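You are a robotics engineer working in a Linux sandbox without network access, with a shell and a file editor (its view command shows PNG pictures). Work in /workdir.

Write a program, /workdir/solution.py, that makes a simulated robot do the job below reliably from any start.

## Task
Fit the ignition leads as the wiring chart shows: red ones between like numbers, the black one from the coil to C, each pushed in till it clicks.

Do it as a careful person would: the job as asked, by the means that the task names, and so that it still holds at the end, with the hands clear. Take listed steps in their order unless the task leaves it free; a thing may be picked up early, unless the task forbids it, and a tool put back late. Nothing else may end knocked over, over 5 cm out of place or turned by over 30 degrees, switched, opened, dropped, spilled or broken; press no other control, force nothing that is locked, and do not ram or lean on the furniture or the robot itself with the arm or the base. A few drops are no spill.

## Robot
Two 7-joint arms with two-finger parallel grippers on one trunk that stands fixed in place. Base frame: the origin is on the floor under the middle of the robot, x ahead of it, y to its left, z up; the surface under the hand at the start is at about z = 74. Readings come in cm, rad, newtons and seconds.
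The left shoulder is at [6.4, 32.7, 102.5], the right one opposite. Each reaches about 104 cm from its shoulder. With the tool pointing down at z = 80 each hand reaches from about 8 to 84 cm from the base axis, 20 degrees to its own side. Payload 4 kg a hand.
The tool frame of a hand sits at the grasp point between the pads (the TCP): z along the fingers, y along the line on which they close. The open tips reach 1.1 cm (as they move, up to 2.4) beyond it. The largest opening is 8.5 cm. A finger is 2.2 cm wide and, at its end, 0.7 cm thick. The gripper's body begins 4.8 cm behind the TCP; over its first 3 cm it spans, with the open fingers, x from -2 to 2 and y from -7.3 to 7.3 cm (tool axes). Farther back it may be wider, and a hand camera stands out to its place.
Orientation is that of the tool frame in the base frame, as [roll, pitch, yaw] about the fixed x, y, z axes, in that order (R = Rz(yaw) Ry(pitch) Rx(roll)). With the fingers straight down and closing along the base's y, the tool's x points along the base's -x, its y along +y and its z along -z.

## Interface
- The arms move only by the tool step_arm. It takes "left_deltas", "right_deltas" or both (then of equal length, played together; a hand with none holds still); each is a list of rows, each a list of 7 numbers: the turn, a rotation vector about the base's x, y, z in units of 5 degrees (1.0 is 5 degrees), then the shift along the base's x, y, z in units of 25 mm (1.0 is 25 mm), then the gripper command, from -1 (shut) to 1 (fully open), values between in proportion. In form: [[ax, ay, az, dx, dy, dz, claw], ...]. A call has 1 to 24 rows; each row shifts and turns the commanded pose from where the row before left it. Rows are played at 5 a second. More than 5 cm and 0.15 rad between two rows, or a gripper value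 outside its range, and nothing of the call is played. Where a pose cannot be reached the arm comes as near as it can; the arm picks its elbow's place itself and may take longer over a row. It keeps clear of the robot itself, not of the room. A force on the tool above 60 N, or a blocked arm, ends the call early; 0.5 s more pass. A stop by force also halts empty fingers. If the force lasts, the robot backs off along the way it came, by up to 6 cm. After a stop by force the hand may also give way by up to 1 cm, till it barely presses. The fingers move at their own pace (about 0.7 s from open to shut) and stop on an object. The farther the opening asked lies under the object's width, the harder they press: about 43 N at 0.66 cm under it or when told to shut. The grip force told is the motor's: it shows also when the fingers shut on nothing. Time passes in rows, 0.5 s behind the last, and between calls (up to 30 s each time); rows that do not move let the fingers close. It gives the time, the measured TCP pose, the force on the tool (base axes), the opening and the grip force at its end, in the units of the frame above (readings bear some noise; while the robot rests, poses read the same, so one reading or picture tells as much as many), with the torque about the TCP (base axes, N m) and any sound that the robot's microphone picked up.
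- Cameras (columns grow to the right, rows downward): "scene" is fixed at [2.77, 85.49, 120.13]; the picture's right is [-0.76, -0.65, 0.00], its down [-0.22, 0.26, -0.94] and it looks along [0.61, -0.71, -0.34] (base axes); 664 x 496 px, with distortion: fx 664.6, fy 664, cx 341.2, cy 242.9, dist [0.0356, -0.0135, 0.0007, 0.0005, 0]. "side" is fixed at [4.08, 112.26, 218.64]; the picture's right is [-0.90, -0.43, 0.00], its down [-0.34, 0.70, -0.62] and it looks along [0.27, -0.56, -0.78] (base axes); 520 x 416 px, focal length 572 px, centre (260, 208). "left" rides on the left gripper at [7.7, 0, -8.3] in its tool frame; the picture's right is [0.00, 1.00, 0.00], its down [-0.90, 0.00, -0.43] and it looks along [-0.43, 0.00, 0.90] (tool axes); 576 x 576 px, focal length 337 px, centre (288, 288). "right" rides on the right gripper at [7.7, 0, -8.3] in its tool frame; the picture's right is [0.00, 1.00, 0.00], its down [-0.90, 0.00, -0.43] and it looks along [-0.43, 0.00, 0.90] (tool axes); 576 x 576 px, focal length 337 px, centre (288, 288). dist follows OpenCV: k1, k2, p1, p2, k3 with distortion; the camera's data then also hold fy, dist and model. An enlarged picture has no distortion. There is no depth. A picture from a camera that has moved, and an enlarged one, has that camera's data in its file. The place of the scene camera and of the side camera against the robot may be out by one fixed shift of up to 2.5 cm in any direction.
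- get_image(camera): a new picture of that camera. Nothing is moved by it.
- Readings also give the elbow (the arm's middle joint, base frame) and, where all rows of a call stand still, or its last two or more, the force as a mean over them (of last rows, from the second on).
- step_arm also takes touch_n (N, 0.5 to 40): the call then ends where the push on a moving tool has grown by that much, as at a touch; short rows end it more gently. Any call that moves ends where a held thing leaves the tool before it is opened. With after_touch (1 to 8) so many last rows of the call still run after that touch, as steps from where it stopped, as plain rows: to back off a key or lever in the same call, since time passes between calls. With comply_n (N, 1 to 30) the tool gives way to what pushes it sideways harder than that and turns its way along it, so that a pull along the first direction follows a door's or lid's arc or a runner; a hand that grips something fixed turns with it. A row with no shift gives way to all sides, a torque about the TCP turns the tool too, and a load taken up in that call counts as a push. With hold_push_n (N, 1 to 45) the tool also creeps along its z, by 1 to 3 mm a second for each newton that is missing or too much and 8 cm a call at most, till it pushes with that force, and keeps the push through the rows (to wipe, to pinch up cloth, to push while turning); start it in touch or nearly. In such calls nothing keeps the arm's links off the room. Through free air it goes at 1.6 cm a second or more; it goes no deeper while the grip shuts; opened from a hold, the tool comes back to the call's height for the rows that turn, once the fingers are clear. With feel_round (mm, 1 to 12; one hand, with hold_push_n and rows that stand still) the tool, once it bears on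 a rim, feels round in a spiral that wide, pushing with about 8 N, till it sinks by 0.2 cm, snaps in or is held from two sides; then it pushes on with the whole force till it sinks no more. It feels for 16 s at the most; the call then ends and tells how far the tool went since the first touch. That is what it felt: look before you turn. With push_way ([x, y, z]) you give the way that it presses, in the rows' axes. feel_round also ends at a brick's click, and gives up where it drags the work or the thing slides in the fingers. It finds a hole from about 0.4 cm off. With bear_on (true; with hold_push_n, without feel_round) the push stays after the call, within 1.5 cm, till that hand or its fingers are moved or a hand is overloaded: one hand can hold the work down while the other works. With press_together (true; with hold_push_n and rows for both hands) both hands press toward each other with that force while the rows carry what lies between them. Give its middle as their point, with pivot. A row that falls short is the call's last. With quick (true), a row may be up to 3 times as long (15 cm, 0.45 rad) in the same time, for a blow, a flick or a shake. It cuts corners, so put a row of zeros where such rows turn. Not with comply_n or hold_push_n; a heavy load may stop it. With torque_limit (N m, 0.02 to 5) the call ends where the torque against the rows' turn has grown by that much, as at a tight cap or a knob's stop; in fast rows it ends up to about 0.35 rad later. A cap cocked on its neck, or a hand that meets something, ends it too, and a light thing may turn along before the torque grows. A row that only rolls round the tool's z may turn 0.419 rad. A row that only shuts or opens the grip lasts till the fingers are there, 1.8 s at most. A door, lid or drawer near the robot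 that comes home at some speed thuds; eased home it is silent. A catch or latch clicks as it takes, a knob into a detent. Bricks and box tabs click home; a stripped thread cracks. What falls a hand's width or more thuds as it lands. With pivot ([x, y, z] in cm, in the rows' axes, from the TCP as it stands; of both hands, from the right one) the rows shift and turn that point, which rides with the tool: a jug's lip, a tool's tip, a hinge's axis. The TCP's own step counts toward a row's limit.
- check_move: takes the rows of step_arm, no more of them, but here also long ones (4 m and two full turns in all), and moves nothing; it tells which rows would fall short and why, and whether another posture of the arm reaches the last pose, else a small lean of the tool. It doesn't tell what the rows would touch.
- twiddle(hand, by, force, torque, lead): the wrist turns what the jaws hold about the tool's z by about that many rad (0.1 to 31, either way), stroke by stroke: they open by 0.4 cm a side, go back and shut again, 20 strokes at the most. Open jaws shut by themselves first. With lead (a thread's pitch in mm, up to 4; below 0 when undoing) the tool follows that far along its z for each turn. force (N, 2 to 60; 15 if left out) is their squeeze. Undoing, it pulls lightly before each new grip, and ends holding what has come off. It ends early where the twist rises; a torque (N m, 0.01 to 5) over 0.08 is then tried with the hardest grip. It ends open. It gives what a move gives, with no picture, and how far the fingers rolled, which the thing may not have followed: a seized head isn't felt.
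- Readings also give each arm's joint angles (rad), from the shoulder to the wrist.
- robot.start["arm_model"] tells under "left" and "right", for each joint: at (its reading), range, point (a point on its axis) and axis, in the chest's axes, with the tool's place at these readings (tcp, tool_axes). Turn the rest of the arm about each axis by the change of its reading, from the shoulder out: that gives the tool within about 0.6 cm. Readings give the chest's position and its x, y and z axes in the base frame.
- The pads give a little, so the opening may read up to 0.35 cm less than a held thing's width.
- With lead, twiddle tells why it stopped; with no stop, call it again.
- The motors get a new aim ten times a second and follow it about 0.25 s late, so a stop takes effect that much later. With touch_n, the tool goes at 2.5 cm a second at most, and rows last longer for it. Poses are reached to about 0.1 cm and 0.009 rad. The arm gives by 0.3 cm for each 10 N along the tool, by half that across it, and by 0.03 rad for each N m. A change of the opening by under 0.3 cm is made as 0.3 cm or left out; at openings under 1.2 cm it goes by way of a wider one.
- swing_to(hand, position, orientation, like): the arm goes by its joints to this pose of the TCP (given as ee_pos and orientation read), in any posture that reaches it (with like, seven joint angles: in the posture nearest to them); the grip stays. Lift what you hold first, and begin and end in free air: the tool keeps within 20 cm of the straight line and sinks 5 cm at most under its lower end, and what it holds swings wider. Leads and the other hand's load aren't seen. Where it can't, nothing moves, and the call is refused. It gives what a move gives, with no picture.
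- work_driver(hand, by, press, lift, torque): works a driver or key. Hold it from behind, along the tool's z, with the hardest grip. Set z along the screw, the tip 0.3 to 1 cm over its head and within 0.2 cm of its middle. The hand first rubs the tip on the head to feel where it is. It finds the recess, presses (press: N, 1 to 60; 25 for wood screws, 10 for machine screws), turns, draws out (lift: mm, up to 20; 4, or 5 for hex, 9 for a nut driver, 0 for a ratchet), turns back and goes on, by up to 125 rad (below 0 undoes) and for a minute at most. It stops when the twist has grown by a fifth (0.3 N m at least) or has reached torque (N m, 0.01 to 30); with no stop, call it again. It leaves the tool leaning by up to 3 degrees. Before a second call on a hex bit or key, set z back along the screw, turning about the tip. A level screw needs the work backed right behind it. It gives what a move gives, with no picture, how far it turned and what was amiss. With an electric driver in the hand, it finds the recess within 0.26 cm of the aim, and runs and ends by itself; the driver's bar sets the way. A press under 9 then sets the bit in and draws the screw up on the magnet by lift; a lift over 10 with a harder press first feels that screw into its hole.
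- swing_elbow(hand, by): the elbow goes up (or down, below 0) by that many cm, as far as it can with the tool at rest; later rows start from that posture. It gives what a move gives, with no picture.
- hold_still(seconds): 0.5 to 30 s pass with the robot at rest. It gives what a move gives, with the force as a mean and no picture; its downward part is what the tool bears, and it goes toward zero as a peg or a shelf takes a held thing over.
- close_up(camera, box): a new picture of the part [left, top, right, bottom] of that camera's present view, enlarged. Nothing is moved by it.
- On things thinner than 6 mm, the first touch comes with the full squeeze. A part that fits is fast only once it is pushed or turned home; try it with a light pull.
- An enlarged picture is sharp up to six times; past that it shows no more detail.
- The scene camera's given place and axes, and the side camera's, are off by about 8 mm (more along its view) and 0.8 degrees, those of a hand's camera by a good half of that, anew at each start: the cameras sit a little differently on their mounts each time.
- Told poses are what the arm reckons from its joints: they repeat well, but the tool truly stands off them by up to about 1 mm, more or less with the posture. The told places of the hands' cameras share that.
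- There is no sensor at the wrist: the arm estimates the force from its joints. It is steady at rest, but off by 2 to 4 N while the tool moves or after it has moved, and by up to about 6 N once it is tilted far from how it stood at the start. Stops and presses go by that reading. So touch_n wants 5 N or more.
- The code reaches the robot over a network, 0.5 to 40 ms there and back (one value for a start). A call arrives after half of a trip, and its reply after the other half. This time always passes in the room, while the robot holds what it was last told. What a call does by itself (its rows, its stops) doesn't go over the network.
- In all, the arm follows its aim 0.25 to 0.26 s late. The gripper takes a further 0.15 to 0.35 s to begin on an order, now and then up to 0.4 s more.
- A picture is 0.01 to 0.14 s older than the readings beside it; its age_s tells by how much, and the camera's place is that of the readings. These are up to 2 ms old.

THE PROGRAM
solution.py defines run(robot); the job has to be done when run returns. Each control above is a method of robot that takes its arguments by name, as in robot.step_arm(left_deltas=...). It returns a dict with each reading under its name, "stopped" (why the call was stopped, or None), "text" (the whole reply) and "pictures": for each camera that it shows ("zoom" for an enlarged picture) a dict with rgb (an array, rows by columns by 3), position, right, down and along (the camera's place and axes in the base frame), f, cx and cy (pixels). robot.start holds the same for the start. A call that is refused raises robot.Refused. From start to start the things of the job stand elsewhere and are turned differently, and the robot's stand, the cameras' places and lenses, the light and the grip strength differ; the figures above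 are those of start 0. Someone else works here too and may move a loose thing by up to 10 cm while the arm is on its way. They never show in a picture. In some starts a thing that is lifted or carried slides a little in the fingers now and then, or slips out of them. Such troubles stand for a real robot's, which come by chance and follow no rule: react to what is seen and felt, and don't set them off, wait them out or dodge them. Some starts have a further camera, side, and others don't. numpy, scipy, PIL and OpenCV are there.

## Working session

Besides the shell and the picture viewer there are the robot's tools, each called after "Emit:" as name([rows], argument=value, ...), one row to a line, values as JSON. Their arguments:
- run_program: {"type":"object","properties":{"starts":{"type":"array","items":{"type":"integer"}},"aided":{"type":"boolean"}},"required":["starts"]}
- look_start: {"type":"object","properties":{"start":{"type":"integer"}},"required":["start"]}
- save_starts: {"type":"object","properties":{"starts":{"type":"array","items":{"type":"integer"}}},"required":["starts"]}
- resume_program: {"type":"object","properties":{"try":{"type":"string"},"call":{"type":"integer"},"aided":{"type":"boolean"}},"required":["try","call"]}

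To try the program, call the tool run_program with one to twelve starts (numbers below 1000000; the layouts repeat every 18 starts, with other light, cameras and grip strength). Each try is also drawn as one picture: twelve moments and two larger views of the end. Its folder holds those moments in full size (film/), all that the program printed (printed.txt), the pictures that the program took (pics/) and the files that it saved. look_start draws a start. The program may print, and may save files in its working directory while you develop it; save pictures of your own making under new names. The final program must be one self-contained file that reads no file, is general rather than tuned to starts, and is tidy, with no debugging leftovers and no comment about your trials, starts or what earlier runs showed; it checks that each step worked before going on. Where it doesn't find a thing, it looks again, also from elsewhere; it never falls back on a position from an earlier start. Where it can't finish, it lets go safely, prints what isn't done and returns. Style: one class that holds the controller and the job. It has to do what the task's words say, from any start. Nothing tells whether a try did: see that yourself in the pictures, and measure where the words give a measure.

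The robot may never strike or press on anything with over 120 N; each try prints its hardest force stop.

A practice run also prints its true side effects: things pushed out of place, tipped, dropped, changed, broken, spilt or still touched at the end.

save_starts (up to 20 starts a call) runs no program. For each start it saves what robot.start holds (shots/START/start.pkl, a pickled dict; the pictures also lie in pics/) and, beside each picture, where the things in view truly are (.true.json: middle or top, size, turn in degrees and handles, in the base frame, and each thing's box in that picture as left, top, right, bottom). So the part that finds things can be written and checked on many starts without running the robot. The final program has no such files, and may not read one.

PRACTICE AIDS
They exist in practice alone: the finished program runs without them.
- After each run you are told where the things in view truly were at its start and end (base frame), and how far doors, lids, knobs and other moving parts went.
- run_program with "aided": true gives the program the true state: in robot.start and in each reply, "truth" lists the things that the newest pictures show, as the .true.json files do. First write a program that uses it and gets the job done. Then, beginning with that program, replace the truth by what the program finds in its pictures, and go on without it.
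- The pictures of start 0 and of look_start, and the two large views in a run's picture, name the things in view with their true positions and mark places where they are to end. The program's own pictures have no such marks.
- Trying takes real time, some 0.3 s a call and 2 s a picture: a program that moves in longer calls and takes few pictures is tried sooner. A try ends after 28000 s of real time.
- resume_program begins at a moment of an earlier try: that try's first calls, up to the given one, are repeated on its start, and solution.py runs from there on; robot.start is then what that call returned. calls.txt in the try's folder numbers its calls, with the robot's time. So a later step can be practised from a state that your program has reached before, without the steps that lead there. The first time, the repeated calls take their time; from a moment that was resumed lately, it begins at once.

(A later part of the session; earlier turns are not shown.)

```bash
cd /workdir && sed -n 420,900p core.py
```

```text
        paths = np.concatenate([paths[keep // len(turns)], ahead[keep, None]], 1)
        yaw, bend, cost = yaw[keep], turns[keep % len(turns)], cost[keep]

        gaps = cdist(tails, paths[:, -1])
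        endings = [2 * gap ** 2 + 12 * (1 - heading(yaw) @ end.way) for end, gap in zip(ends, gaps[1:])]
        endings.append(8 - 8 * sample(rubber, project(view, paths[:, -1] + heading(yaw))) + 12 * (gaps.min(0) < 2))
        for i, ending in enumerate(endings):
            total = cost + ending + ((step - length) / slack) ** 2
            if total.min() < best[i].cost:
                best[i] = Cable(total.min(), smooth(paths[np.argmin(total)]), view)
    return best


def follow(views, boot, ends, slack=2.5):
    """The best that trace finds in any of the views."""
    traced = [trace(view, boot, ends, slack) for view in views]
    return [min(cables, key=lambda cable: cable.cost) for cables in zip(*traced)]


def in_space(views, cable, boots):
    """The path of the cable between two boots, at the heights on which the views agree."""
    pixels = project(cable.view, cable.path)
    levels = BENCH + CABLE_RADIUS + np.arange(0, 10, 0.2)
    points = np.stack([on_level(cable.view, pixels, level) for level in levels], 1)
    support = sum(sample(cable_map(view, boots[0].colour), project(view, points), 0.6)
                  for view in views if view is not cable.view)
    misfits = 1 - gaussian_filter1d(support, 2, axis=0)[2::5] + 0.02 * levels
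    misfits[[0, -1]] += [(levels - boot.at[2]) ** 2 * (0.1 + (boot.at[2] > BENCH + 3)) for boot in boots]
    slopes = np.subtract.outer(levels, levels) ** 2
    costs = list(accumulate(misfits, lambda cost, misfit: misfit + (cost + slopes).min(1)))
    choices = [np.argmin(costs[-1])]
    for cost in costs[-2::-1]:
        choices.insert(0, np.argmin(cost + slopes[choices[0]]))
    heights = gaussian_filter1d(np.repeat(levels[choices], 5), 4, mode="nearest")
    return on_level(cable.view, pixels, heights[:, None])


def lead_along(views, cable, boots, sockets):
    colours = sample(cable.view.rgb, project(cable.view, cable.path))
    return Lead(boots, sockets, in_space(views, cable, boots), cable.view, colours[:, 0] - colours[:, 1])


def smooth(path):
    """The path with about five points to the cm."""
    ticks = np.linspace(0, len(path) - 1, 5 * len(path))
    dense = np.stack([np.interp(ticks, np.arange(len(path)), values) for values in path.T], 1)
    return gaussian_filter1d(dense, 2, axis=0, mode="nearest")


def points_of(lead):
    return np.concatenate([spine_of(lead.boots[0])[::-1], lead.path, spine_of(lead.boots[1])])


def strain(one, other):
    """How far two boots lie from where the ends of one resting lead would."""
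    apart = (tail_of(one) - tail_of(other)) @ frame_along(unit(one.way + other.way + 1e-6))
    return 3 * np.log1p((norm(apart - [0, 11.2, 0]) / 1.5) ** 2 + (norm(one.way - other.way) / 0.2) ** 2)


def shading(lead, point):
    """The cable's least brightness near the point, against its usual one there.

    A cable is shaded where another crosses over it. Where that can't be seen, the result lies
    between the two cases.
    """
    distance = norm(lead.path - point)
    if lead.boots[0].colour != RED or distance.min() > 0.9:
        return 0.85
    return lead.glow[distance < 2.5].min() / max(np.percentile(lead.glow[distance < 4], 70), 1)


def crossings(lead, other):
    """The points where two leads cross, each with how clearly the other lies on top (0 to 1)."""
    points = points_of(lead)
    gaps = cdist(points[:, :2], points_of(other)[:, :2]).min(1)
    while lead is not other and gaps.min() < 0.3:
        point = points[np.argmin(gaps)]
        yield point, ramp(shading(other, point) - shading(lead, point), -0.05, 0.2)
        gaps[norm(points - point) < 4] = np.inf


def lies_under(lead, other):
    return sum(under for _, under in crossings(lead, other))


def clearance(points, others):
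    """The least distance between two sets of points, seen from above."""
    return cdist(points[:, :2], others[:, :2]).min(initial=99)


def nearness(centre, way, points, along, across):
    """1 if any of the points is over a box round the centre, falling to 0 at 1 cm outside it."""
    offsets = abs((points - centre) @ frame_along(heading(yaw_of(way)))[:, :2]) - [along, across]
    return ramp(offsets.max(1).min(initial=9), 1.0, 0)


def crowding(centre, way, cables, fixtures):
    """How much points of cables and of taller, fixed things are in the way of a grasp: 1 and 2 at most."""
    return nearness(centre, way, cables, 1.3, 1.9) + 2 * nearness(centre, way, fixtures, 1.2, 4.6)


class LeadFitter:
    """The robot's controller and the job."""

    def __init__(self, robot):
        self.robot = robot
        self.state = robot.start
        self.opening = dict.fromkeys(HANDS, FULL_OPENING)
        self.held = {}  # for each hand that holds a boot, that boot in the hand's frame
        self.wary = set()  # the hands that have reached down among fitted cables
        self.cramped = set()  # the hands whose arms have fallen short of a pose
        self.clicked = False
        self.mount = {hand: np.zeros(6) for hand in HANDS}
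        self.tint = {hand: np.ones(3, np.float32) for hand in HANDS}
        self.camera = {}
        self.origin, self.axes = None, np.eye(3)
        self.wiring = []
        self.seated = set()  # the sockets in which a boot has clicked
        self.firm = set()  # those in which it was pushed once more, as far as it goes
        self.proven = set()  # those in which it was seen to be home at the end
        self.leads = []
        self.fitted_paths = []
        self.stray = None  # a lead that is plugged into the wrong socket of the head
        self.settled = set()  # the sockets whose leads were clearly traced, or pulled off once
        self.tries = []  # since the last click, where a boot was reached for; thrice, if in vain
        self.tows = []  # and from where one was towed
        self.cleared = 0  # how many boots were moved aside for the lead that comes next

    # ------------------------------------------------------------ arms

    def pose(self, hand):
        turn = Rotation.from_euler("xyz", self.state[hand + "_orientation"]).as_matrix()
        return np.array(self.state[hand + "_ee_pos"]), turn @ TOOL_TO_HAND

    def force(self, hand):
        return np.array(self.state[hand + "_contact_force"])

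    def reaches(self, hand, point, margin=0.0):
        return 24.5 + margin < norm(point[:2] - SHOULDER[hand]) < 70.5 - margin

    def overlap(self, position, frame):
        """How far a hand at this pose has to rise to be clear of the engine."""
        hull = np.concatenate([grid([-x, x], [-y, y], [z]) for x, y, z in HAND_SECTIONS])
        x, y, z = self.in_board(position + hull @ frame.T).T
        return ENGINE_TOP - z[(x > 0.6) & (y > BOARD_RIGHT + 1) & (y < BOARD_LEFT - 1)].min(initial=ENGINE_TOP)

    def grazes(self, hand, position, frame):
        """Whether the hand may meet the engine on its way to this pose."""
        return self.origin is not None and any(self.overlap(point, frame) > 0.5
                                               for point in np.linspace(self.pose(hand)[0], position, 9)[1:])

    def row(self, hand, shift=(0, 0, 0), turn=(0, 0, 0)):
        return np.r_[np.degrees(turn) / 5, np.divide(shift, 2.5), 2 * self.opening[hand] / FULL_OPENING - 1].tolist()

    def rows(self, goals, stride):
        """The rows that take the hands straight to their goals, at most stride cm at a time."""
        ways = {}
        for hand, (position, frame) in goals.items():
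            here, turned = self.pose(hand)
            ways[hand] = position - here, Rotation.from_matrix(frame @ turned.T).as_rotvec()
        count = 1 + int(max(max(norm(shift) / stride, norm(turn) / 0.12) for shift, turn in ways.values()))
        return {hand: [self.row(hand, shift / count, turn / count)] * count for hand, (shift, turn) in ways.items()}

    def play(self, rows, **options):
        """Plays the rows, and notes clicks, boots that have left the fingers and arms that fall short."""
        for first in range(0, max(map(len, rows.values())), 24):
            deltas = {hand + "_deltas": own[first:first + 24] for hand, own in rows.items()}
            self.state = self.robot.step_arm(**deltas, **options)
            sounds = [line for line in self.state["text"].splitlines() if line.startswith("heard")]
            self.clicked |= any("snap" in line or "click" in line for line in sounds)
            self.held = {hand: boot for hand, boot in self.held.items() if self.state[hand + "_width"] > 0.3}
            short = {hand for hand in rows if f"{hand} hand out of reach" in self.state["text"]}
            self.cramped |= short
            if self.state["stopped"] or short:
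                break

    def move_both(self, goals, stride=3.5, **options):
        """Moves the hands to their goals, feeling their way near the engine; tells whether they got there."""
        if any(self.grazes(hand, *goal) for hand, goal in goals.items()):
            options.setdefault("touch_n", 15)
        held = len(self.held)
        for _ in range(1 if options else 2):
            self.play(self.rows(goals, stride), **options)
            if all(norm(self.pose(hand)[0] - position) < 0.5 and abs(self.pose(hand)[1] - frame).max() < 0.06
                   for hand, (position, frame) in goals.items()):
                return True
            if self.state["stopped"] or len(self.held) < held or max(norm(self.force(hand)) for hand in goals) > 20:
                break
        return False

    def move(self, hand, position, frame=None, stride=3.5, **options):
        return self.move_both({hand: (position, self.pose(hand)[1] if frame is None else frame)}, stride, **options)

    def hover(self, hand, position, frame):
        """Moves the hand to this pose, or as much higher as the engine needs; tells whether it got there."""
        return self.move(hand, position + self.overlap(position, frame) * UP, frame)

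    def rise(self, hands, height, stride=3.5):
        """Raises those of the hands that are lower than this height over the sockets; empty ones upright."""
        goals = {}
        for hand in hands:
            position, frame = self.pose(hand)
            if position[2] < self.origin[2] + height - 0.5:
                upright = frame_along(heading(yaw_of(frame[:, 0])))
                goals[hand] = np.r_[position[:2], self.origin[2] + height], frame if hand in self.held else upright
        return not goals or self.move_both(goals, stride)

    def take_up_posture(self, hand):
        """Swings the arm into the posture in which it reaches the whole bench."""
        for x, y, height in ((42, 32, 36), (48, 40, 42), (38, 44, 36), (50, 28, 46)):
            with suppress(self.robot.Refused):
                self.state = self.robot.swing_to(hand=hand, position=[x, y * OUTWARD[hand], BENCH + height],
                                                 orientation=[np.pi, 0, np.pi], like=WORK_POSTURE)
                self.cramped.discard(hand)
                return
        raise RuntimeError(f"the {hand} arm found no way into its working posture")

    def set_opening(self, hand, width):
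        self.opening[hand] = width
        self.play({hand: [self.row(hand)] * 3})

    def make_room(self, hand, point):
        """Takes the other hand out of the way of this one's work at the point."""
        other = OTHER[hand]
        position, frame = self.pose(other)
        missing = (HANDS_APART if other in self.held else 25) - (position[1] - point[1]) * OUTWARD[other]
        if missing > 0.5:
            self.rise([other], CARRY_HEIGHT if other in self.held else 14)
            position = self.pose(other)[0] + [0, missing * OUTWARD[other], 0]
            self.move(other, position, frame if other in self.held else self.axes)

    # ------------------------------------------------------------ cameras

    def view_of(self, hand, picture):
        axes = Rotation.from_matrix(np.stack([picture[key] for key in ("right", "down", "along")], 1)).as_matrix()
        view = View(picture["rgb"] * self.tint[hand], np.array(picture["position"]), axes, picture["f"],
                    np.array([picture["cx"], picture["cy"]]) - 0.5)
        return remounted(view, self.mount[hand])

    def look(self, hand, box):
        return self.view_of(hand, self.robot.close_up(camera=hand, box=box)["pictures"]["zoom"])

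    def look_wide(self, hand):
        """The camera's whole view, at twice its usual detail."""
        tiles = [[self.look(hand, [u, v, u + 288, v + 288]) for u in (0, 288)] for v in (0, 288)]
        return tiles[0][0]._replace(rgb=np.vstack([np.hstack([tile.rgb for tile in row]) for row in tiles]))

    def look_at(self, hand, point, radius):
        """An enlarged view of what lies within radius of the point."""
        position, frame = self.pose(hand)
        camera, point = remounted(self.camera[hand], self.mount[hand]), (point - position) @ frame
        size = int(np.clip(2 * radius * camera.f / ((point - camera.eye) @ camera.axes[:, 2]), 64, 576))
        left, top = np.clip(project(camera, point) - size / 2, 0, 576 - size).astype(int).tolist()
        return self.look(hand, [left, top, left + size, top + size])

    def balanced(self, hand, view):
        """Sets the camera's colours by the bench's wood, and gives the view in them."""
        bench = self.origin + grid(np.arange(-26, -2), np.arange(-55, 25), [-SOCKET_HEIGHT]) @ self.axes.T
        gain = WOOD_RGB / np.nanmedian(sample(view.rgb, project(view, bench), np.nan), 0)
        self.tint[hand] = self.tint[hand] * gain
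        return view._replace(rgb=view.rgb * gain)

    # ------------------------------------------------------------ finding the board

    def at_board(self, x, y, z=0.0):
        return self.origin + self.axes @ [x, y, z]

    def in_board(self, points):
        return (points - self.origin) @ self.axes

    def rest_level(self):
        """The height of the axis of a boot that lies on the bench."""
        return self.origin[2] - SOCKET_HEIGHT + BOOT_RADIUS

    def find_board(self):
        """Takes up the working posture, calibrates the hand cameras and finds the board roughly."""
        for hand in HANDS:
            self.take_up_posture(hand)
        pictures = {hand: [] for hand in HANDS}
        for places in (((42, 32), (54, 16), (48, 24)), ((58, 36), (36, 14))):
            for x, y in places:
                self.move_both({hand: (np.array([x, y * OUTWARD[hand], BENCH + 36]), np.eye(3)) for hand in HANDS})
                for hand in HANDS:
                    pictures[hand].append(self.robot.get_image(camera=hand)["pictures"][hand])
            for hand in HANDS:
                self.mount[hand] = np.zeros(6)
                views = [self.view_of(hand, picture) for picture in pictures[hand]]
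                blend = views[-1]._replace(rgb=np.mean([view.rgb for view in views], 0))
                self.camera[hand] = seen_from(blend, *self.pose(hand))
                self.mount[hand] = mount_error(seen_from(self.camera[hand], np.zeros(3), TOOL_TO_HAND))
            green = np.concatenate([green_points(self.view_of(hand, picture))
                                    for hand in HANDS for picture in pictures[hand]])
            if len(green) > 500:
                self.axes = min((frame_along(heading(yaw)) for yaw in np.radians(np.arange(-40, 40.1, 0.5))),
                                key=lambda axes: np.ptp(np.percentile(green @ axes[:, 0], [0.3, 99.7])))
                low, high = np.percentile(green @ self.axes, [0.3, 99.7], axis=0)
                by_right, by_left = low[1] - BOARD_RIGHT, high[1] - BOARD_LEFT
                if abs(by_right - by_left) < 3:
                    self.origin = self.axes @ [low[0], (by_right + by_left) / 2, BENCH + SOCKET_HEIGHT]
                    return
        raise RuntimeError("the engine board was not found")

    def measure_sockets(self):
        """Places the board exactly from its sockets' mouths, and reads their labels."""
        sights, labels = [], {}
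        for count, (back, height) in enumerate(((12, 28), (5.5, 14), (8.5, 20)), 1):
            groups = {"left": DISTRIBUTOR, "right": HEAD}
            middles = {hand: np.mean([socket.y for socket in group]) for hand, group in groups.items()}
            self.move_both({hand: (self.at_board(-back, y, height), self.axes) for hand, y in middles.items()})
            for hand, group in groups.items():
                view = self.look_at(hand, self.at_board(0, middles[hand]), 4 + group[0].y - middles[hand])
                for socket in group:
                    hole, clarity = find_hole(view, self.at_board(0, socket.y), self.axes[:, 1],
                                              socket.shape.hole_radius, (1.3, 2.2))
                    if clarity > 0.7:
                        sights.append((hand, self.pose(hand), socket, unit(hole - view.eye) @ view.axes))
                        labels[socket] = label_of(view, hole, self.axes, socket.part)
            if count > 1 and len(labels) == len(DISTRIBUTOR + HEAD) and self.read_labels(labels):
                self.fit_board(sights)
                return
        raise RuntimeError("the sockets and their labels could not be made out")

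    def fit_board(self, sights):
        """Fits the board's pose to the rays to its sockets, with each camera's turn about the pads."""
        pivot = np.array([1.1, 0, -1.1])
        cameras = {hand: remounted(self.camera[hand], self.mount[hand]) for hand in HANDS}

        def turned(guess):
            turns = dict(zip(HANDS, Rotation.from_rotvec(guess[4:].reshape(2, 3)).as_matrix()))
            return {hand: (pivot + turn @ (cameras[hand].eye - pivot), turn @ cameras[hand].axes)
                    for hand, turn in turns.items()}

        def residuals(guess):
            mounts, side = turned(guess), heading(guess[3] + np.pi / 2)
            misses = [unit((guess[:3] + socket.y * side - position) @ frame - mounts[hand][0]) @ mounts[hand][1] - ray
                      for hand, (position, frame), socket, ray in sights]
            return np.r_[soften(np.ravel(misses) / 0.003), guess[4:] / 0.006,
                         3 * soften((guess[2] - BENCH - SOCKET_HEIGHT) / 0.1)]

        best = least_squares(residuals, np.r_[self.origin, yaw_of(self.axes[:, 0]), np.zeros(6)],
                             x_scale=[1] * 3 + [0.03] * 7).x
        self.origin, self.axes = best[:3], frame_along(heading(best[3]))
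        for hand, (eye, axes) in turned(best).items():
            told = self.camera[hand]
            self.mount[hand] = np.r_[(eye - told.eye) @ told.axes, Rotation.from_matrix(told.axes.T @ axes).as_rotvec()]

    def read_labels(self, labels):
        """Pairs the sockets with like labels; the distributor's odd one is C. Tells if that is clear."""
        match = np.array([[label_match(labels[tower], labels[plug]) for plug in HEAD] for tower in DISTRIBUTOR])
        towers, plugs = linear_sum_assignment(-match)
        if match[towers, plugs].min() < 0.7:
            return False
        self.wiring = [(DISTRIBUTOR[i], HEAD[j]) for i, j in zip(towers, plugs)]
        self.wiring += [(COIL, tower) for i, tower in enumerate(DISTRIBUTOR) if i not in towers]
        return True

    # ------------------------------------------------------------ finding the leads

    def colour_for(self, socket):
        return BLACK if any(COIL in pair and socket in pair for pair in self.wiring) else RED

    def plugged(self, socket):
        """A boot as it sits in the socket."""
        return Boot(socket.shape, self.colour_for(socket), self.at_board(0, socket.y), self.axes[:, 0])

    def plug_points(self, sockets):
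        """Points along what stands out of these sockets when their boots are in."""
        boots = [self.plugged(socket) for socket in sockets]
        return np.reshape([np.linspace(tail_of(boot), boot.at, 8) for boot in boots], (-1, 3))

    def loop_between(self, pair):
        """About where a lead runs once it is in these sockets."""
        start, end = (tail_of(self.plugged(socket)) for socket in pair)
        angle = np.linspace(0, np.pi, 120)[:, None]
        bulge = (20 - norm(start - end)) / 24
        loops = [(start + end) / 2 + (start - end) / 2 * np.cos(angle) * (1 + bulge * np.sin(angle) ** 2)
                 - depth * np.sin(angle) * self.axes[:, 0] for depth in np.arange(6, 20, 0.25)]
        length = CABLE_LENGTH[self.colour_for(pair[0])]
        return min(loops, key=lambda loop: abs(norm(np.diff(loop, axis=0)).sum() + 0.6 - length))

    def stand_back(self, vantage):
        """Takes both hands high over the bench; an arm that has lost its posture takes it up anew."""
        back, side, spread = ((17, -16, 17), (12, -4, 22), (23, -28, 20), (20, -8, 13), (10, -30, 14))[vantage % 5]
        for hand in list(self.wary):
            self.come_free(hand)
        self.rise(HANDS, 13)
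        self.opening = dict.fromkeys(HANDS, PICK_OPENING)
        goals = {hand: self.at_board(-back, side + spread * OUTWARD[hand], 34) for hand in HANDS}
        goals = {hand: (np.maximum(goal, [32, -np.inf, 0]), self.axes) for hand, goal in goals.items()}
        self.move_both(goals, 4.5)
        for hand in HANDS:
            flipped = self.state[hand + "_joint angles"][5] * WORK_POSTURE[5] < 0
            if (flipped or hand in self.cramped) and self.in_board(self.pose(hand)[0])[2] > 12:
                self.take_up_posture(hand)
                self.move_both(goals, 4.5)

    def survey(self, vantage):
        """Looks over the bench: which boots are still seated, and where the unfinished leads lie."""
        self.stand_back(vantage)
        views = [self.balanced(hand, self.look_wide(hand)) for hand in HANDS]
        rubber = [materials(view)[BLACK] for view in views]
        self.seated = {socket for socket in self.seated
                       if any(sample(dark, project(view, self.plug_points([socket])[1:5])).mean() > 0.4
                              for view, dark in zip(views, rubber))}
        boots = self.loose_boots(views)
        self.leads = [lead for colour in (BLACK, RED) for lead in self.pair_up(views, boots, colour)]
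        if vantage >= 2:
            self.add_hidden(views, boots)
        self.follow_fitted(views, boots)

    def loose_boots(self, views):
        """The boots that lie on the bench, the clearest first."""
        engine = self.origin + grid([0.5, BOARD_DEPTH], [BOARD_RIGHT + 1, BOARD_LEFT - 1], [-4, 3]) @ self.axes.T
        gripper = np.r_[grid([-1.2, 1.2], [-2.9, 2.9], [-2.3]), grid([-1.5, 1.5], [-7, 7], [4])]
        found = []
        for hand, view in zip(HANDS, views):
            position, frame = self.pose(hand)
            solids = [engine, position + gripper @ frame.T]
            solids += [(self.plug_points([socket])[:, None] + circle(8)).reshape(-1, 3) for socket in self.seated]
            free = np.ones(view.rgb.shape[:2], np.float32)
            for solid in solids:
                cv2.fillConvexPoly(free, cv2.convexHull(project(view, solid).astype(np.int32)), 0)
            found += spot_boots(view, self.rest_level(), lambda points: (sample(free, project(view, points)) > 0.5)
                                & (abs(self.in_board(points)[:, 0] + 9) < 27))
        return [boot for score, boot in distinct(found) if score > 0.22]

    def pair_up(self, views, boots, colour):
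        """The unfinished leads of one colour, found by following their cables from boot to boot."""
        pairs = [pair for pair in self.unfinished() if self.colour_for(pair[0]) == colour]
        boots = [boot for boot in boots if boot.colour == colour]
        if colour == BLACK:
            wanted = sum(socket not in self.seated for pair in pairs for socket in pair)
            boots = sorted(boots[:wanted], key=lambda boot: -self.in_board(boot.at)[1])
        ends = [], []
        for i, side in enumerate(ends):
            for pair in pairs:
                fitting = [k for k, boot in enumerate(boots) if boot.shape == pair[i].shape]
                if pair[i] in self.seated:
                    side.append((self.plugged(pair[i]), pair))
                elif fitting:
                    side.append((boots.pop(fitting[0]), None))
        if not all(ends):
            return []

        costs, options = np.full((len(ends[0]), len(ends[1])), 200.0), {}
        for i, (start, start_pair) in enumerate(ends[0]):
            cables = follow(views, start, [end for end, _ in ends[1]], 2.5 if start_pair else 1.8)
            for j, ((end, end_pair), cable) in enumerate(zip(ends[1], cables)):
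                if cable.path is None or start_pair and end_pair or cable.cost > 30 and len(pairs) > 1:
                    continue
                options[i, j] = cable, [start, end], start_pair or end_pair
                known = any(norm(start.at - lead.boots[0].at) + norm(end.at - lead.boots[1].at) < 2.5
                            for lead in self.leads)
                costs[i, j] = cable.cost + (0 if known else min(strain(start, end), 9))
        return [lead_along(views, *options[match]) for match in zip(*linear_sum_assignment(costs)) if match in options]

    def add_hidden(self, views, loose):
        """Adds the leads that show only one of their boots, by following their cables from that one."""
        starts = [(self.plugged(socket), pair) for pair in self.unfinished() for socket in self.seated & set(pair)]
        for boot, pair in starts + [(boot, None) for boot in loose]:
            known = [each for lead in self.leads for each in lead.boots]
            pairs = [each for each in self.unfinished() if self.colour_for(each[0]) == boot.colour]
            if (sum(each.colour == boot.colour for each in known) >= 2 * len(pairs)
                    or any(norm(each.at - boot.at) < 1 for each in known)):
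                continue
            cable = follow(views, boot, known + [self.plugged(socket) for socket in self.seated])[-1]
            if cable.cost < 20:
                hidden = int(pair[0] in self.seated if pair else boot.shape == SHORT)
                shape, way = pairs[0][hidden].shape, unit(cable.path[-1] - cable.path[-9])
                at = np.r_[cable.path[-1, :2], self.rest_level()] + shape.body * way
                order = slice(None, None, 1 if hidden else -1)
                self.leads.append(lead_along(views, cable._replace(path=cable.path[order]),
                                             [boot, Boot(shape, boot.colour, at, way)][order], pair))

    def follow_fitted(self, views, loose):
        """Notes where the finished leads run, and checks that each joins its two sockets."""
        self.fitted_paths, self.stray = [], None
        for pair in filter(self.seated.issuperset, self.wiring):
            boots = [self.plugged(socket) for socket in pair]
            cable = follow(views, boots[0], boots[1:], 3)[0]
            self.fitted_paths.append(in_space(views, cable, boots) if cable.cost < 20 else self.loop_between(pair))
```

```bash
cd /workdir && sed -n 900,1250p core.py
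```

```text
            self.fitted_paths.append(in_space(views, cable, boots) if cable.cost < 20 else self.loop_between(pair))
            if cable.cost < 7:
                self.settled.add(pair[1])
            elif cable.cost > 12 and COIL not in pair and pair[1] not in self.settled:
                self.stray = self.stray or self.stray_lead(views, pair, loose)

    def stray_lead(self, views, pair, loose):
        """The lead in the pair's head socket, if both of the pair's boots clearly lead elsewhere."""
        boots = loose + [self.plugged(socket) for socket in self.seated - set(pair)]
        for here, there in (pair, pair[::-1]):
            partners = [boot for boot in boots if boot.colour == RED and boot.shape == there.shape]
            clear = [(cable, boot) for cable, boot in zip(follow(views, self.plugged(here), partners), partners)
                     if cable.cost < 7]
            if not clear:
                return None
        cable, partner = min(clear, key=lambda item: item[0].cost)
        return lead_along(views, cable._replace(path=cable.path[::-1]), [partner, self.plugged(pair[1])], pair)

    # ------------------------------------------------------------ planning

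    def obstacles(self, lead, coming=()):
        """Points of the other leads, and of seated boots and the engine, once the coming pairs are wired."""
        others = [other for other in self.leads if other is not lead]
        paths = [points_of(other) for other in others] + self.fitted_paths
        paths += [spine_of(boot) + flank * np.cross(UP, boot.way)
                  for other in others for boot in other.boots for flank in (-0.6, 0.6)]
        paths += [self.loop_between(pair) for pair in coming]
        engine = grid(np.arange(1, BOARD_DEPTH, 2), np.linspace(BOARD_RIGHT, BOARD_LEFT, 30), [0])
        return (np.concatenate(paths + [np.empty((0, 3))]),
                np.r_[self.plug_points(self.seated.union(*coming)), self.origin + engine @ self.axes.T])

    def plan(self):
        """The leads in order, with their sockets: upper ones first, and so that none covers another."""
        leads, pairs = self.leads, self.unfinished()
        under = np.array([[10 * lies_under(lead, other) for other in leads] for lead in leads])
        urgency = [3 if lead.sockets else 0.2 * (lead.boots[0].colour == BLACK) for lead in leads]
        bridged, cover, travel, fits = {}, {}, {}, {}
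        for pair in self.wiring:
            loop, plugs = self.loop_between(pair), self.plug_points(pair)
            for i, lead in enumerate(leads):
                bridged[i, pair] = clearance(loop, lead.path) < 0.6
                cover[i, pair] = 3 * sum(crowding(waist_of(boot), boot.way, loop, plugs) for boot in lead.boots)
                travel[i, pair] = sum(norm(boot.at - self.plugged(socket).at) ** 2 / 2000
                                      for boot, socket in zip(lead.boots, pair))
                fits[i, pair] = (lead.boots[0].colour == self.colour_for(pair[0])
                                 and lead.sockets == (pair if self.seated & set(pair) else None))

        def hindrance(i, pair, fitted):
            """A fitted lead may cover a lead's boots, or bridge it so that its ends have to go back over."""
            outside = sum(not fitted[1].y < socket.y < fitted[0].y for socket in pair)
            return cover[i, fitted] + bridged[i, fitted] * (1 + 0.7 * outside)

        def cost(steps):
            total, done = 0, [pair for pair in self.wiring if pair not in pairs]
            for turn, (i, pair) in enumerate(steps):
                total += travel[i, pair] + turn * urgency[i] + sum(under[i, j] for j, _ in steps[turn:])
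                total += sum(hindrance(i, pair, fitted) for fitted in done)
                done.append(pair)
            return total

        shares = [share for share in permutations(pairs, len(leads)) if all(map(fits.get, enumerate(share)))]
        best = min((steps for share in shares for steps in permutations(enumerate(share))), key=cost, default=[])
        return [(leads[i], pair) for i, pair in best]

    def way_out(self, point, limit):
        """The sideways shift, of at most limit, that best takes a point out from under the seated boots."""
        plugs = self.plug_points(self.seated)
        shifts = np.arange(-limit, limit + 0.1, 0.5)[:, None] * self.axes[:, 1]
        return max(shifts, key=lambda shift: min(clearance(point + shift[None], plugs), 5.5) - 0.25 * norm(shift))

    def free_spot(self, lead, end, near, hands, coming=()):
        """A place near a point to lay one end of the lead where the hands can take it, and its cost."""
        cables, fixtures = self.obstacles(lead, coming)
        loose = np.concatenate([np.empty((0, 3))] + [points_of(other) for other in self.leads if other is not lead])
        boot, partner, bend = lead.boots[end], lead.boots[1 - end], lead.path[-60 if end else 60]
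        bridges = [path for path in self.fitted_paths if clearance(path, lead.path) < 0.6]
        best, lowest = boot, np.inf
        for x, y in grid(np.arange(-22, -4, 1.0), np.arange(-62, 34, 1.0)):
            at = self.at_board(x, y, BOOT_RADIUS - SOCKET_HEIGHT)
            aside = (at - partner.at) @ self.axes[:, 1] * (-1 if end else 1)
            span = norm(at - partner.at) - 0.65 * CABLE_LENGTH[boot.colour]
            effort = norm((at - near)[:2]) + 2 * (max(0, 7 - aside) + max(0, span) + max(0, -16 - x))
            if effort < lowest and all(self.reaches(hand, at, 2.5) for hand in hands):
                effort += 15 * sum(clearance(np.linspace(boot.at, at), path) < 0.6 for path in bridges)
                for yaw in (0, -0.4, 0.4, -0.8, 0.8):
                    spot = boot._replace(at=at, way=self.axes @ heading(yaw))
                    leg = np.r_[spine_of(spot), np.linspace(tail_of(spot), bend, 20)[:14]]
                    cost = (effort + 2 * norm(spot.way - boot.way) + abs(yaw)
                            + 4 * max(0, 3.3 - clearance(spine_of(spot), cables))
                            + 10 * (clearance(leg, loose) < 0.6)
                            + 20 * crowding(waist_of(spot), spot.way, cables, fixtures))
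                    if cost < lowest:
                        best, lowest = spot, cost
        return best, lowest

    # ------------------------------------------------------------ handling boots

    def grip_pose(self, boot):
        """The hand's pose round a lying boot; one that points backward is taken the other way round."""
        way = boot.way if boot.way[0] > -0.2 else -boot.way
        pitch = np.arcsin(way[2])
        frame = frame_along(heading(yaw_of(way), np.clip(pitch - np.clip(pitch, -0.12, 0.08), -0.35, 0.3)))
        return waist_of(boot) + GRIP_ABOVE * frame[:, 2], frame

    def inspect(self, hand, boot):
        """The boot as two close views show it, or None if it is no longer about there."""
        views, sightings = [], []
        for offset in ([-1, 5 * OUTWARD[hand], 13], [0, 0, 9]):
            position, frame = self.grip_pose(boot)
            self.hover(hand, position + frame @ offset, frame)
            view = self.look_at(hand, boot.at - boot.way, 7.5)
            alike = [(score - 0.15 * norm(seen.at - boot.at), seen)
                     for score, seen in spot_boots(view, boot.at[2], lambda points: norm(points - boot.at) < 6)
                     if seen[:2] == boot[:2] and seen.way @ boot.way > 0.6 and norm(seen.at - boot.at) < 3.5]
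            views.append(view)
            if alike:
                boot = max(alike, key=lambda item: item[0])[1]
                sightings.append((view.eye, unit(boot.at - view.eye)))
        if not sightings:
            return None

        lying, quality = fit_boot(views, boot, [1, 1, 0.015, 0.3, 0.02])
        if len(sightings) == 2:
            planes = [(eye, np.eye(3) - np.outer(ray, ray)) for eye, ray in sightings]
            at = np.linalg.solve(sum(plane for _, plane in planes), sum(plane @ eye for eye, plane in planes))
            if quality < 0.8 and -1 < at[2] - boot.at[2] < 6:
                fits = [fit_boot(views, boot._replace(at=start, way=way), [1, 1, 1, 0.3, 0.3])
                        for start in (at, boot.at + UP) for way in heading(yaw_of(boot.way), [-0.4, 0, 0.4])]
                raised, better = max(fits, key=lambda fit: fit[1])
                if better > quality + 0.1 and waist_of(raised)[2] > boot.at[2] + 0.3:
                    lying, quality = raised, better
        return lying if quality > 0.3 else None

    def mind_cables(self, hand, point):
        """Notes if the hand is about to reach down near a cable that is fast at both ends."""
        if any(clearance(point[None], path) < 6 for path in self.fitted_paths):
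            self.wary.add(hand)

    def come_over(self, hand, position, frame, obstacles):
        """Brings the fingers to just over a grasp; from the side, if a cable has to be eased away."""
        offsets = np.concatenate([radius * circle(12) for radius in (0, 1.5, 3, 4.5)])
        neighbour = self.pose(OTHER[hand])[0]
        offset = min(offsets, key=lambda each: crowding(position + each, frame[:, 0], *obstacles) + 0.12 * norm(each)
                     + ramp(norm((position + each - neighbour)[:2]), 14.5, 13)
                     + 3 * (self.overlap(position + each, frame) > 5))
        above = position + HOVER * UP
        if self.overlap(position, frame) > 5 or not self.hover(hand, above + offset + 5.5 * UP, frame):
            return False
        self.mind_cables(hand, position)
        for goal in (above + offset, above)[:1 + offset.any()]:
            self.move(hand, goal, frame, 1.5, touch_n=12)
        return norm(self.pose(hand)[0] - above) < 0.5

    def straddle(self, hand, boot, obstacles):
        """Lowers the fingers round a boot; where other leads are in their way, slides them in along it."""
        position, frame = self.grip_pose(boot)

        def cost(start):
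            return crowding(start, frame[:, 0], *obstacles) + 0.12 * norm(start - position)

        starts = [position + along * heading(yaw_of(frame[:, 0])) for along in (-5, -3.5, -2, 2, 3.5, 5)]
        starts = [position] + [start for start in starts if self.in_board(start)[0] < -3]
        for start in sorted(starts, key=cost)[:3]:
            if norm((start - self.pose(hand)[0])[:2]) > 1.2:
                self.move(hand, np.r_[self.pose(hand)[0][:2], position[2] + HOVER], frame)
                self.move(hand, start + HOVER * UP, frame, 1.5, touch_n=12)
            self.move(hand, start, frame, 0.5, touch_n=9)
            if norm(self.pose(hand)[0] - start) < 0.5:
                return start is position or self.slide_in(hand, boot, start)
        return False

    def slide_in(self, hand, boot, start):
        """Slides the open fingers onto a boot; if seated boots stop them, they take it aside on the way."""
        position, frame = self.grip_pose(boot)
        aside = self.way_out(position, 3.5)
        for goals in ([position], [start + aside, position + aside]):
            for goal in goals:
                self.move(hand, goal, frame, 0.5, touch_n=12)
            if norm(self.pose(hand)[0] - goals[-1]) < 0.7:
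                return True
        behind, _, above = (self.pose(hand)[0] - boot.at) @ frame_along(-boot.way)
        return 0.8 < behind < boot.shape.body - 0.8 and above < GRIP_ABOVE + 0.4

    def cover_of(self, hand, cables):
        """How far ahead of the grasp a cable first crosses the held boot, or None.

        A cable that hides the backs of the pads runs behind the fingers, and only seems to cross it.
        """
        boot = self.held[hand]
        position, frame = self.pose(hand)
        view = seen_from(self.look_at(hand, position + frame @ waist_of(boot), 7), position, frame)
        red = materials(view)[RED]
        front = np.linspace(waist_of(boot), tip_of(boot) - 0.4 * boot.way, 16)
        pads = [grid([-1.1], [side], np.arange(-2.2, 1.5, 0.1)) for side in (-1.1, 1.1)]
        if not all(sample(red, project(view, pad)).max() > 0.9 for pad in pads):
            cables = np.r_[cables, position + front[sample(red, project(view, front)) > 0.9] @ frame.T]
        along, across, _ = ((cables - position) @ frame_along(heading(yaw_of(frame @ boot.way)))).T
        return min(along[(abs(across) < 1) & (along > -0.5) & (along < abs(tip_of(boot)[0]) + 1)], default=None)

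    def draw_clear(self, hand, cables):
        """Draws the held boot back along the bench from under other cables; tells whether it is free."""
        boot = self.held[hand]
        for _ in range(2):
            cover = self.cover_of(hand, cables)
            if cover is None:
                return True
            position, frame = self.pose(hand)
            way = heading(yaw_of(frame @ boot.way))
            goal = position - (abs(tip_of(boot)[0]) + 1.2 - cover) * way + 0.2 * UP
            if not self.move(hand, goal, frame, 1, touch_n=10):
                self.move(hand, self.pose(hand)[0] + 0.8 * way, frame, 0.4)
            if hand not in self.held:
                return False
            cables = np.empty((0, 3))
        return self.cover_of(hand, cables) is None

    def grasp(self, hand, boot, obstacles):
        """Takes a boot that lies on the bench; tells whether the hand holds it."""
        boot = self.inspect(hand, boot)
        if boot is None or not self.come_over(hand, *self.grip_pose(boot), obstacles):
            return False
        boot, quality = fit_boot([self.look_at(hand, boot.at - boot.way, 5)], boot, [1, 1, 0.01, 0.3, 0.01])
        return quality > 0.3 and self.straddle(hand, boot, obstacles) and self.clamp(hand, boot)

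    def clamp(self, hand, boot):
        """Shuts the fingers on the boot between them; tells whether they hold it."""
        opening = self.opening[hand]
        self.set_opening(hand, 0)
        if not 1.2 < self.state[hand + "_width"] < 2.1:
            self.set_opening(hand, opening)
            return False
        position, frame = self.pose(hand)
        self.held[hand] = boot._replace(at=(boot.at - position) @ frame * [1, 0, 1],
                                        way=unit(boot.way @ frame * [1, 0, 1]))
        return True

    def pick(self, hand, lead, end):
        """Takes one end of the lead; tells whether the hand holds it."""
        self.opening[hand] = PICK_OPENING
        self.rise([hand], 11)
        boot, obstacles = lead.boots[end], self.obstacles(lead)
        taken = self.grasp(hand, boot, obstacles) and self.draw_clear(hand, obstacles[0])
        self.tries += [boot.at] * (1 if taken else 3)
        if not taken:
            self.let_go(hand, PICK_OPENING, waist_of(boot))
        return taken

    def cable_from(self, hand, lead, end):
        """The lead's path from this end on, at the heights that views from both of its sides give."""
        order = slice(None, None, -1 if end else 1)
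        path, views = lead.path[order], []
        side = frame_along(unit(path[0] - path[60]))[:, 1]
        for offset in (-7, -2, 6):
            spot = np.r_[path[30, :2], self.origin[2] + 18] + offset * side
            self.make_room(hand, spot)
            self.move(hand, spot, self.axes)
            views.append(self.look_at(hand, path[30], 16))
        return in_space(views, lead, lead.boots)[order]

    def tow(self, lead, end, attempt):
        """Draws an end that can't be taken out into the open, by the nearest free piece of its cable."""
        boot, near = lead.boots[end], lead.path[-30 if end else 30]
        hand = min(HANDS, key=lambda each: abs(norm(near[:2] - SHOULDER[each]) - 50))
        path = self.cable_from(hand, lead, end)
        cables, fixtures = self.obstacles(lead)
        ways = unit(path[:-6] - path[6:])

        def cost(i):
            others = np.r_[cables, path[i + 35:]]
            return 4 * crowding(path[i], ways[i - 3], others, fixtures) + abs(i - 10 - 15 * (attempt % 4)) / 30

        i = min(range(10, len(path) // 2, 2), key=cost)
        frame = self.grip_pose(boot._replace(way=heading(yaw_of(ways[i - 3]))))[1]
        position = np.r_[path[i, :2], max(self.rest_level() + GRIP_ABOVE - 0.15, path[i, 2] + 0.8)]
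        back = unit((path[i] - boot.at) * [1, 1, 0]) * np.clip(i / 5, 4, 9)
        goal = self.in_board(position + back + self.way_out(waist_of(boot), 9))
        goal[0] = np.clip(goal[0], -24, -7)
        self.opening[hand] = PICK_OPENING
        self.make_room(hand, position)
        self.move(hand, position + 13 * UP, frame)
        if self.come_over(hand, position, frame, (cables, fixtures)):
            self.move(hand, position, frame, 0.5, touch_n=8)
            self.set_opening(hand, 0)
            if 0.25 < self.state[hand + "_width"] < 0.9:
                self.mind_cables(hand, self.at_board(*goal))
                self.move(hand, position + 0.5 * UP)
                self.move(hand, self.at_board(*goal) + 0.5 * UP, frame, 1, touch_n=7)
        self.let_go(hand, PICK_OPENING, position)

    def let_go(self, hand, opening, came_from=None):
        """Opens the fingers and takes the hand up, first easing off toward where it came from."""
        self.held.pop(hand, None)
        self.set_opening(hand, opening)
        position, frame = self.pose(hand)
        position = position + 3 * frame[:, 2]
        self.move(hand, position, stride=1)
        if hand in self.wary:
            if came_from is not None:
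                self.move(hand, position + np.clip(came_from - position, -3, 3) * [1, 1, 0], stride=1, touch_n=12)
            self.come_free(hand)
        self.rise([hand], 11)

    def come_free(self, hand):
        """Takes the hand up from among fitted cables. One that clings to a pad drops off as they open."""
        x, y, z = self.in_board(self.pose(hand)[0])
        for spot in (x, x, min(x + 6, -1), x - 4):
            self.move(hand, self.at_board(spot, y, max(z, 5.5)), stride=1, touch_n=15)
            self.set_opening(hand, FULL_OPENING if self.opening[hand] < FULL_OPENING else RELEASE_OPENING)
            if self.move(hand, self.at_board(spot, y, 17), stride=1, touch_n=10):
                break
        self.wary.discard(hand)

    def carry(self, goals, height=CARRY_HEIGHT):
        """Lifts held boots and takes them level to these places, round the ends of the board."""
        self.rise(goals, height, 1.5)
        corners = {}
        for hand in goals:
            position, frame = self.pose(hand)
            ahead = self.in_board(position)[0] + 6
            if ahead > 2:
                corners[hand] = position - ahead * self.axes[:, 0], frame
        level = {hand: (np.r_[position[:2], self.pose(hand)[0][2]], frame) for hand, (position, frame) in goals.items()}
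        for leg in (corners, level):
            if leg and self.held.keys() >= goals.keys():
                self.move_both(leg, 2)

    def lay_down(self, hand, lead, spot):
        """Lays the held boot at the spot, turned as near to its way as the wrist allows."""
        here, turned = self.pose(hand)
        position, frame = self.grip_pose(spot)
        if self.held[hand].way[0] < 0:
            frame = frame_along(heading(2.0 if turned[1, 0] > 0 else -2.0))
        gap = clearance(np.linspace(here, position), np.concatenate(self.obstacles(lead)))
        self.make_room(hand, position)
        self.mind_cables(hand, position)
        self.carry({hand: (position, frame)}, CARRY_HEIGHT if gap < 2.5 else 0)
        if hand in self.held:
            self.move(hand, np.r_[self.pose(hand)[0][:2], position[2] + 0.05], stride=1, touch_n=12)
        self.let_go(hand, LAY_OPENING)

    def check_grip(self, hand, view):
        """Measures how the boot sits in the fingers; tells whether it can enter a socket like that."""
        view = seen_from(view, *self.pose(hand))
        boot = self.held[hand]

        def visible(points):
            return (abs(points[:, 1]) < 0.68) | (points[:, 0] < -1.5)

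        best, quality = fit_boot([view], boot, [0.3, 0.03, 0.06, 0.01, 0.1], visible)
        if quality < 0.7:
            shade = cv2.GaussianBlur(np.log(view.rgb + 30), (0, 0), 1.5)
```

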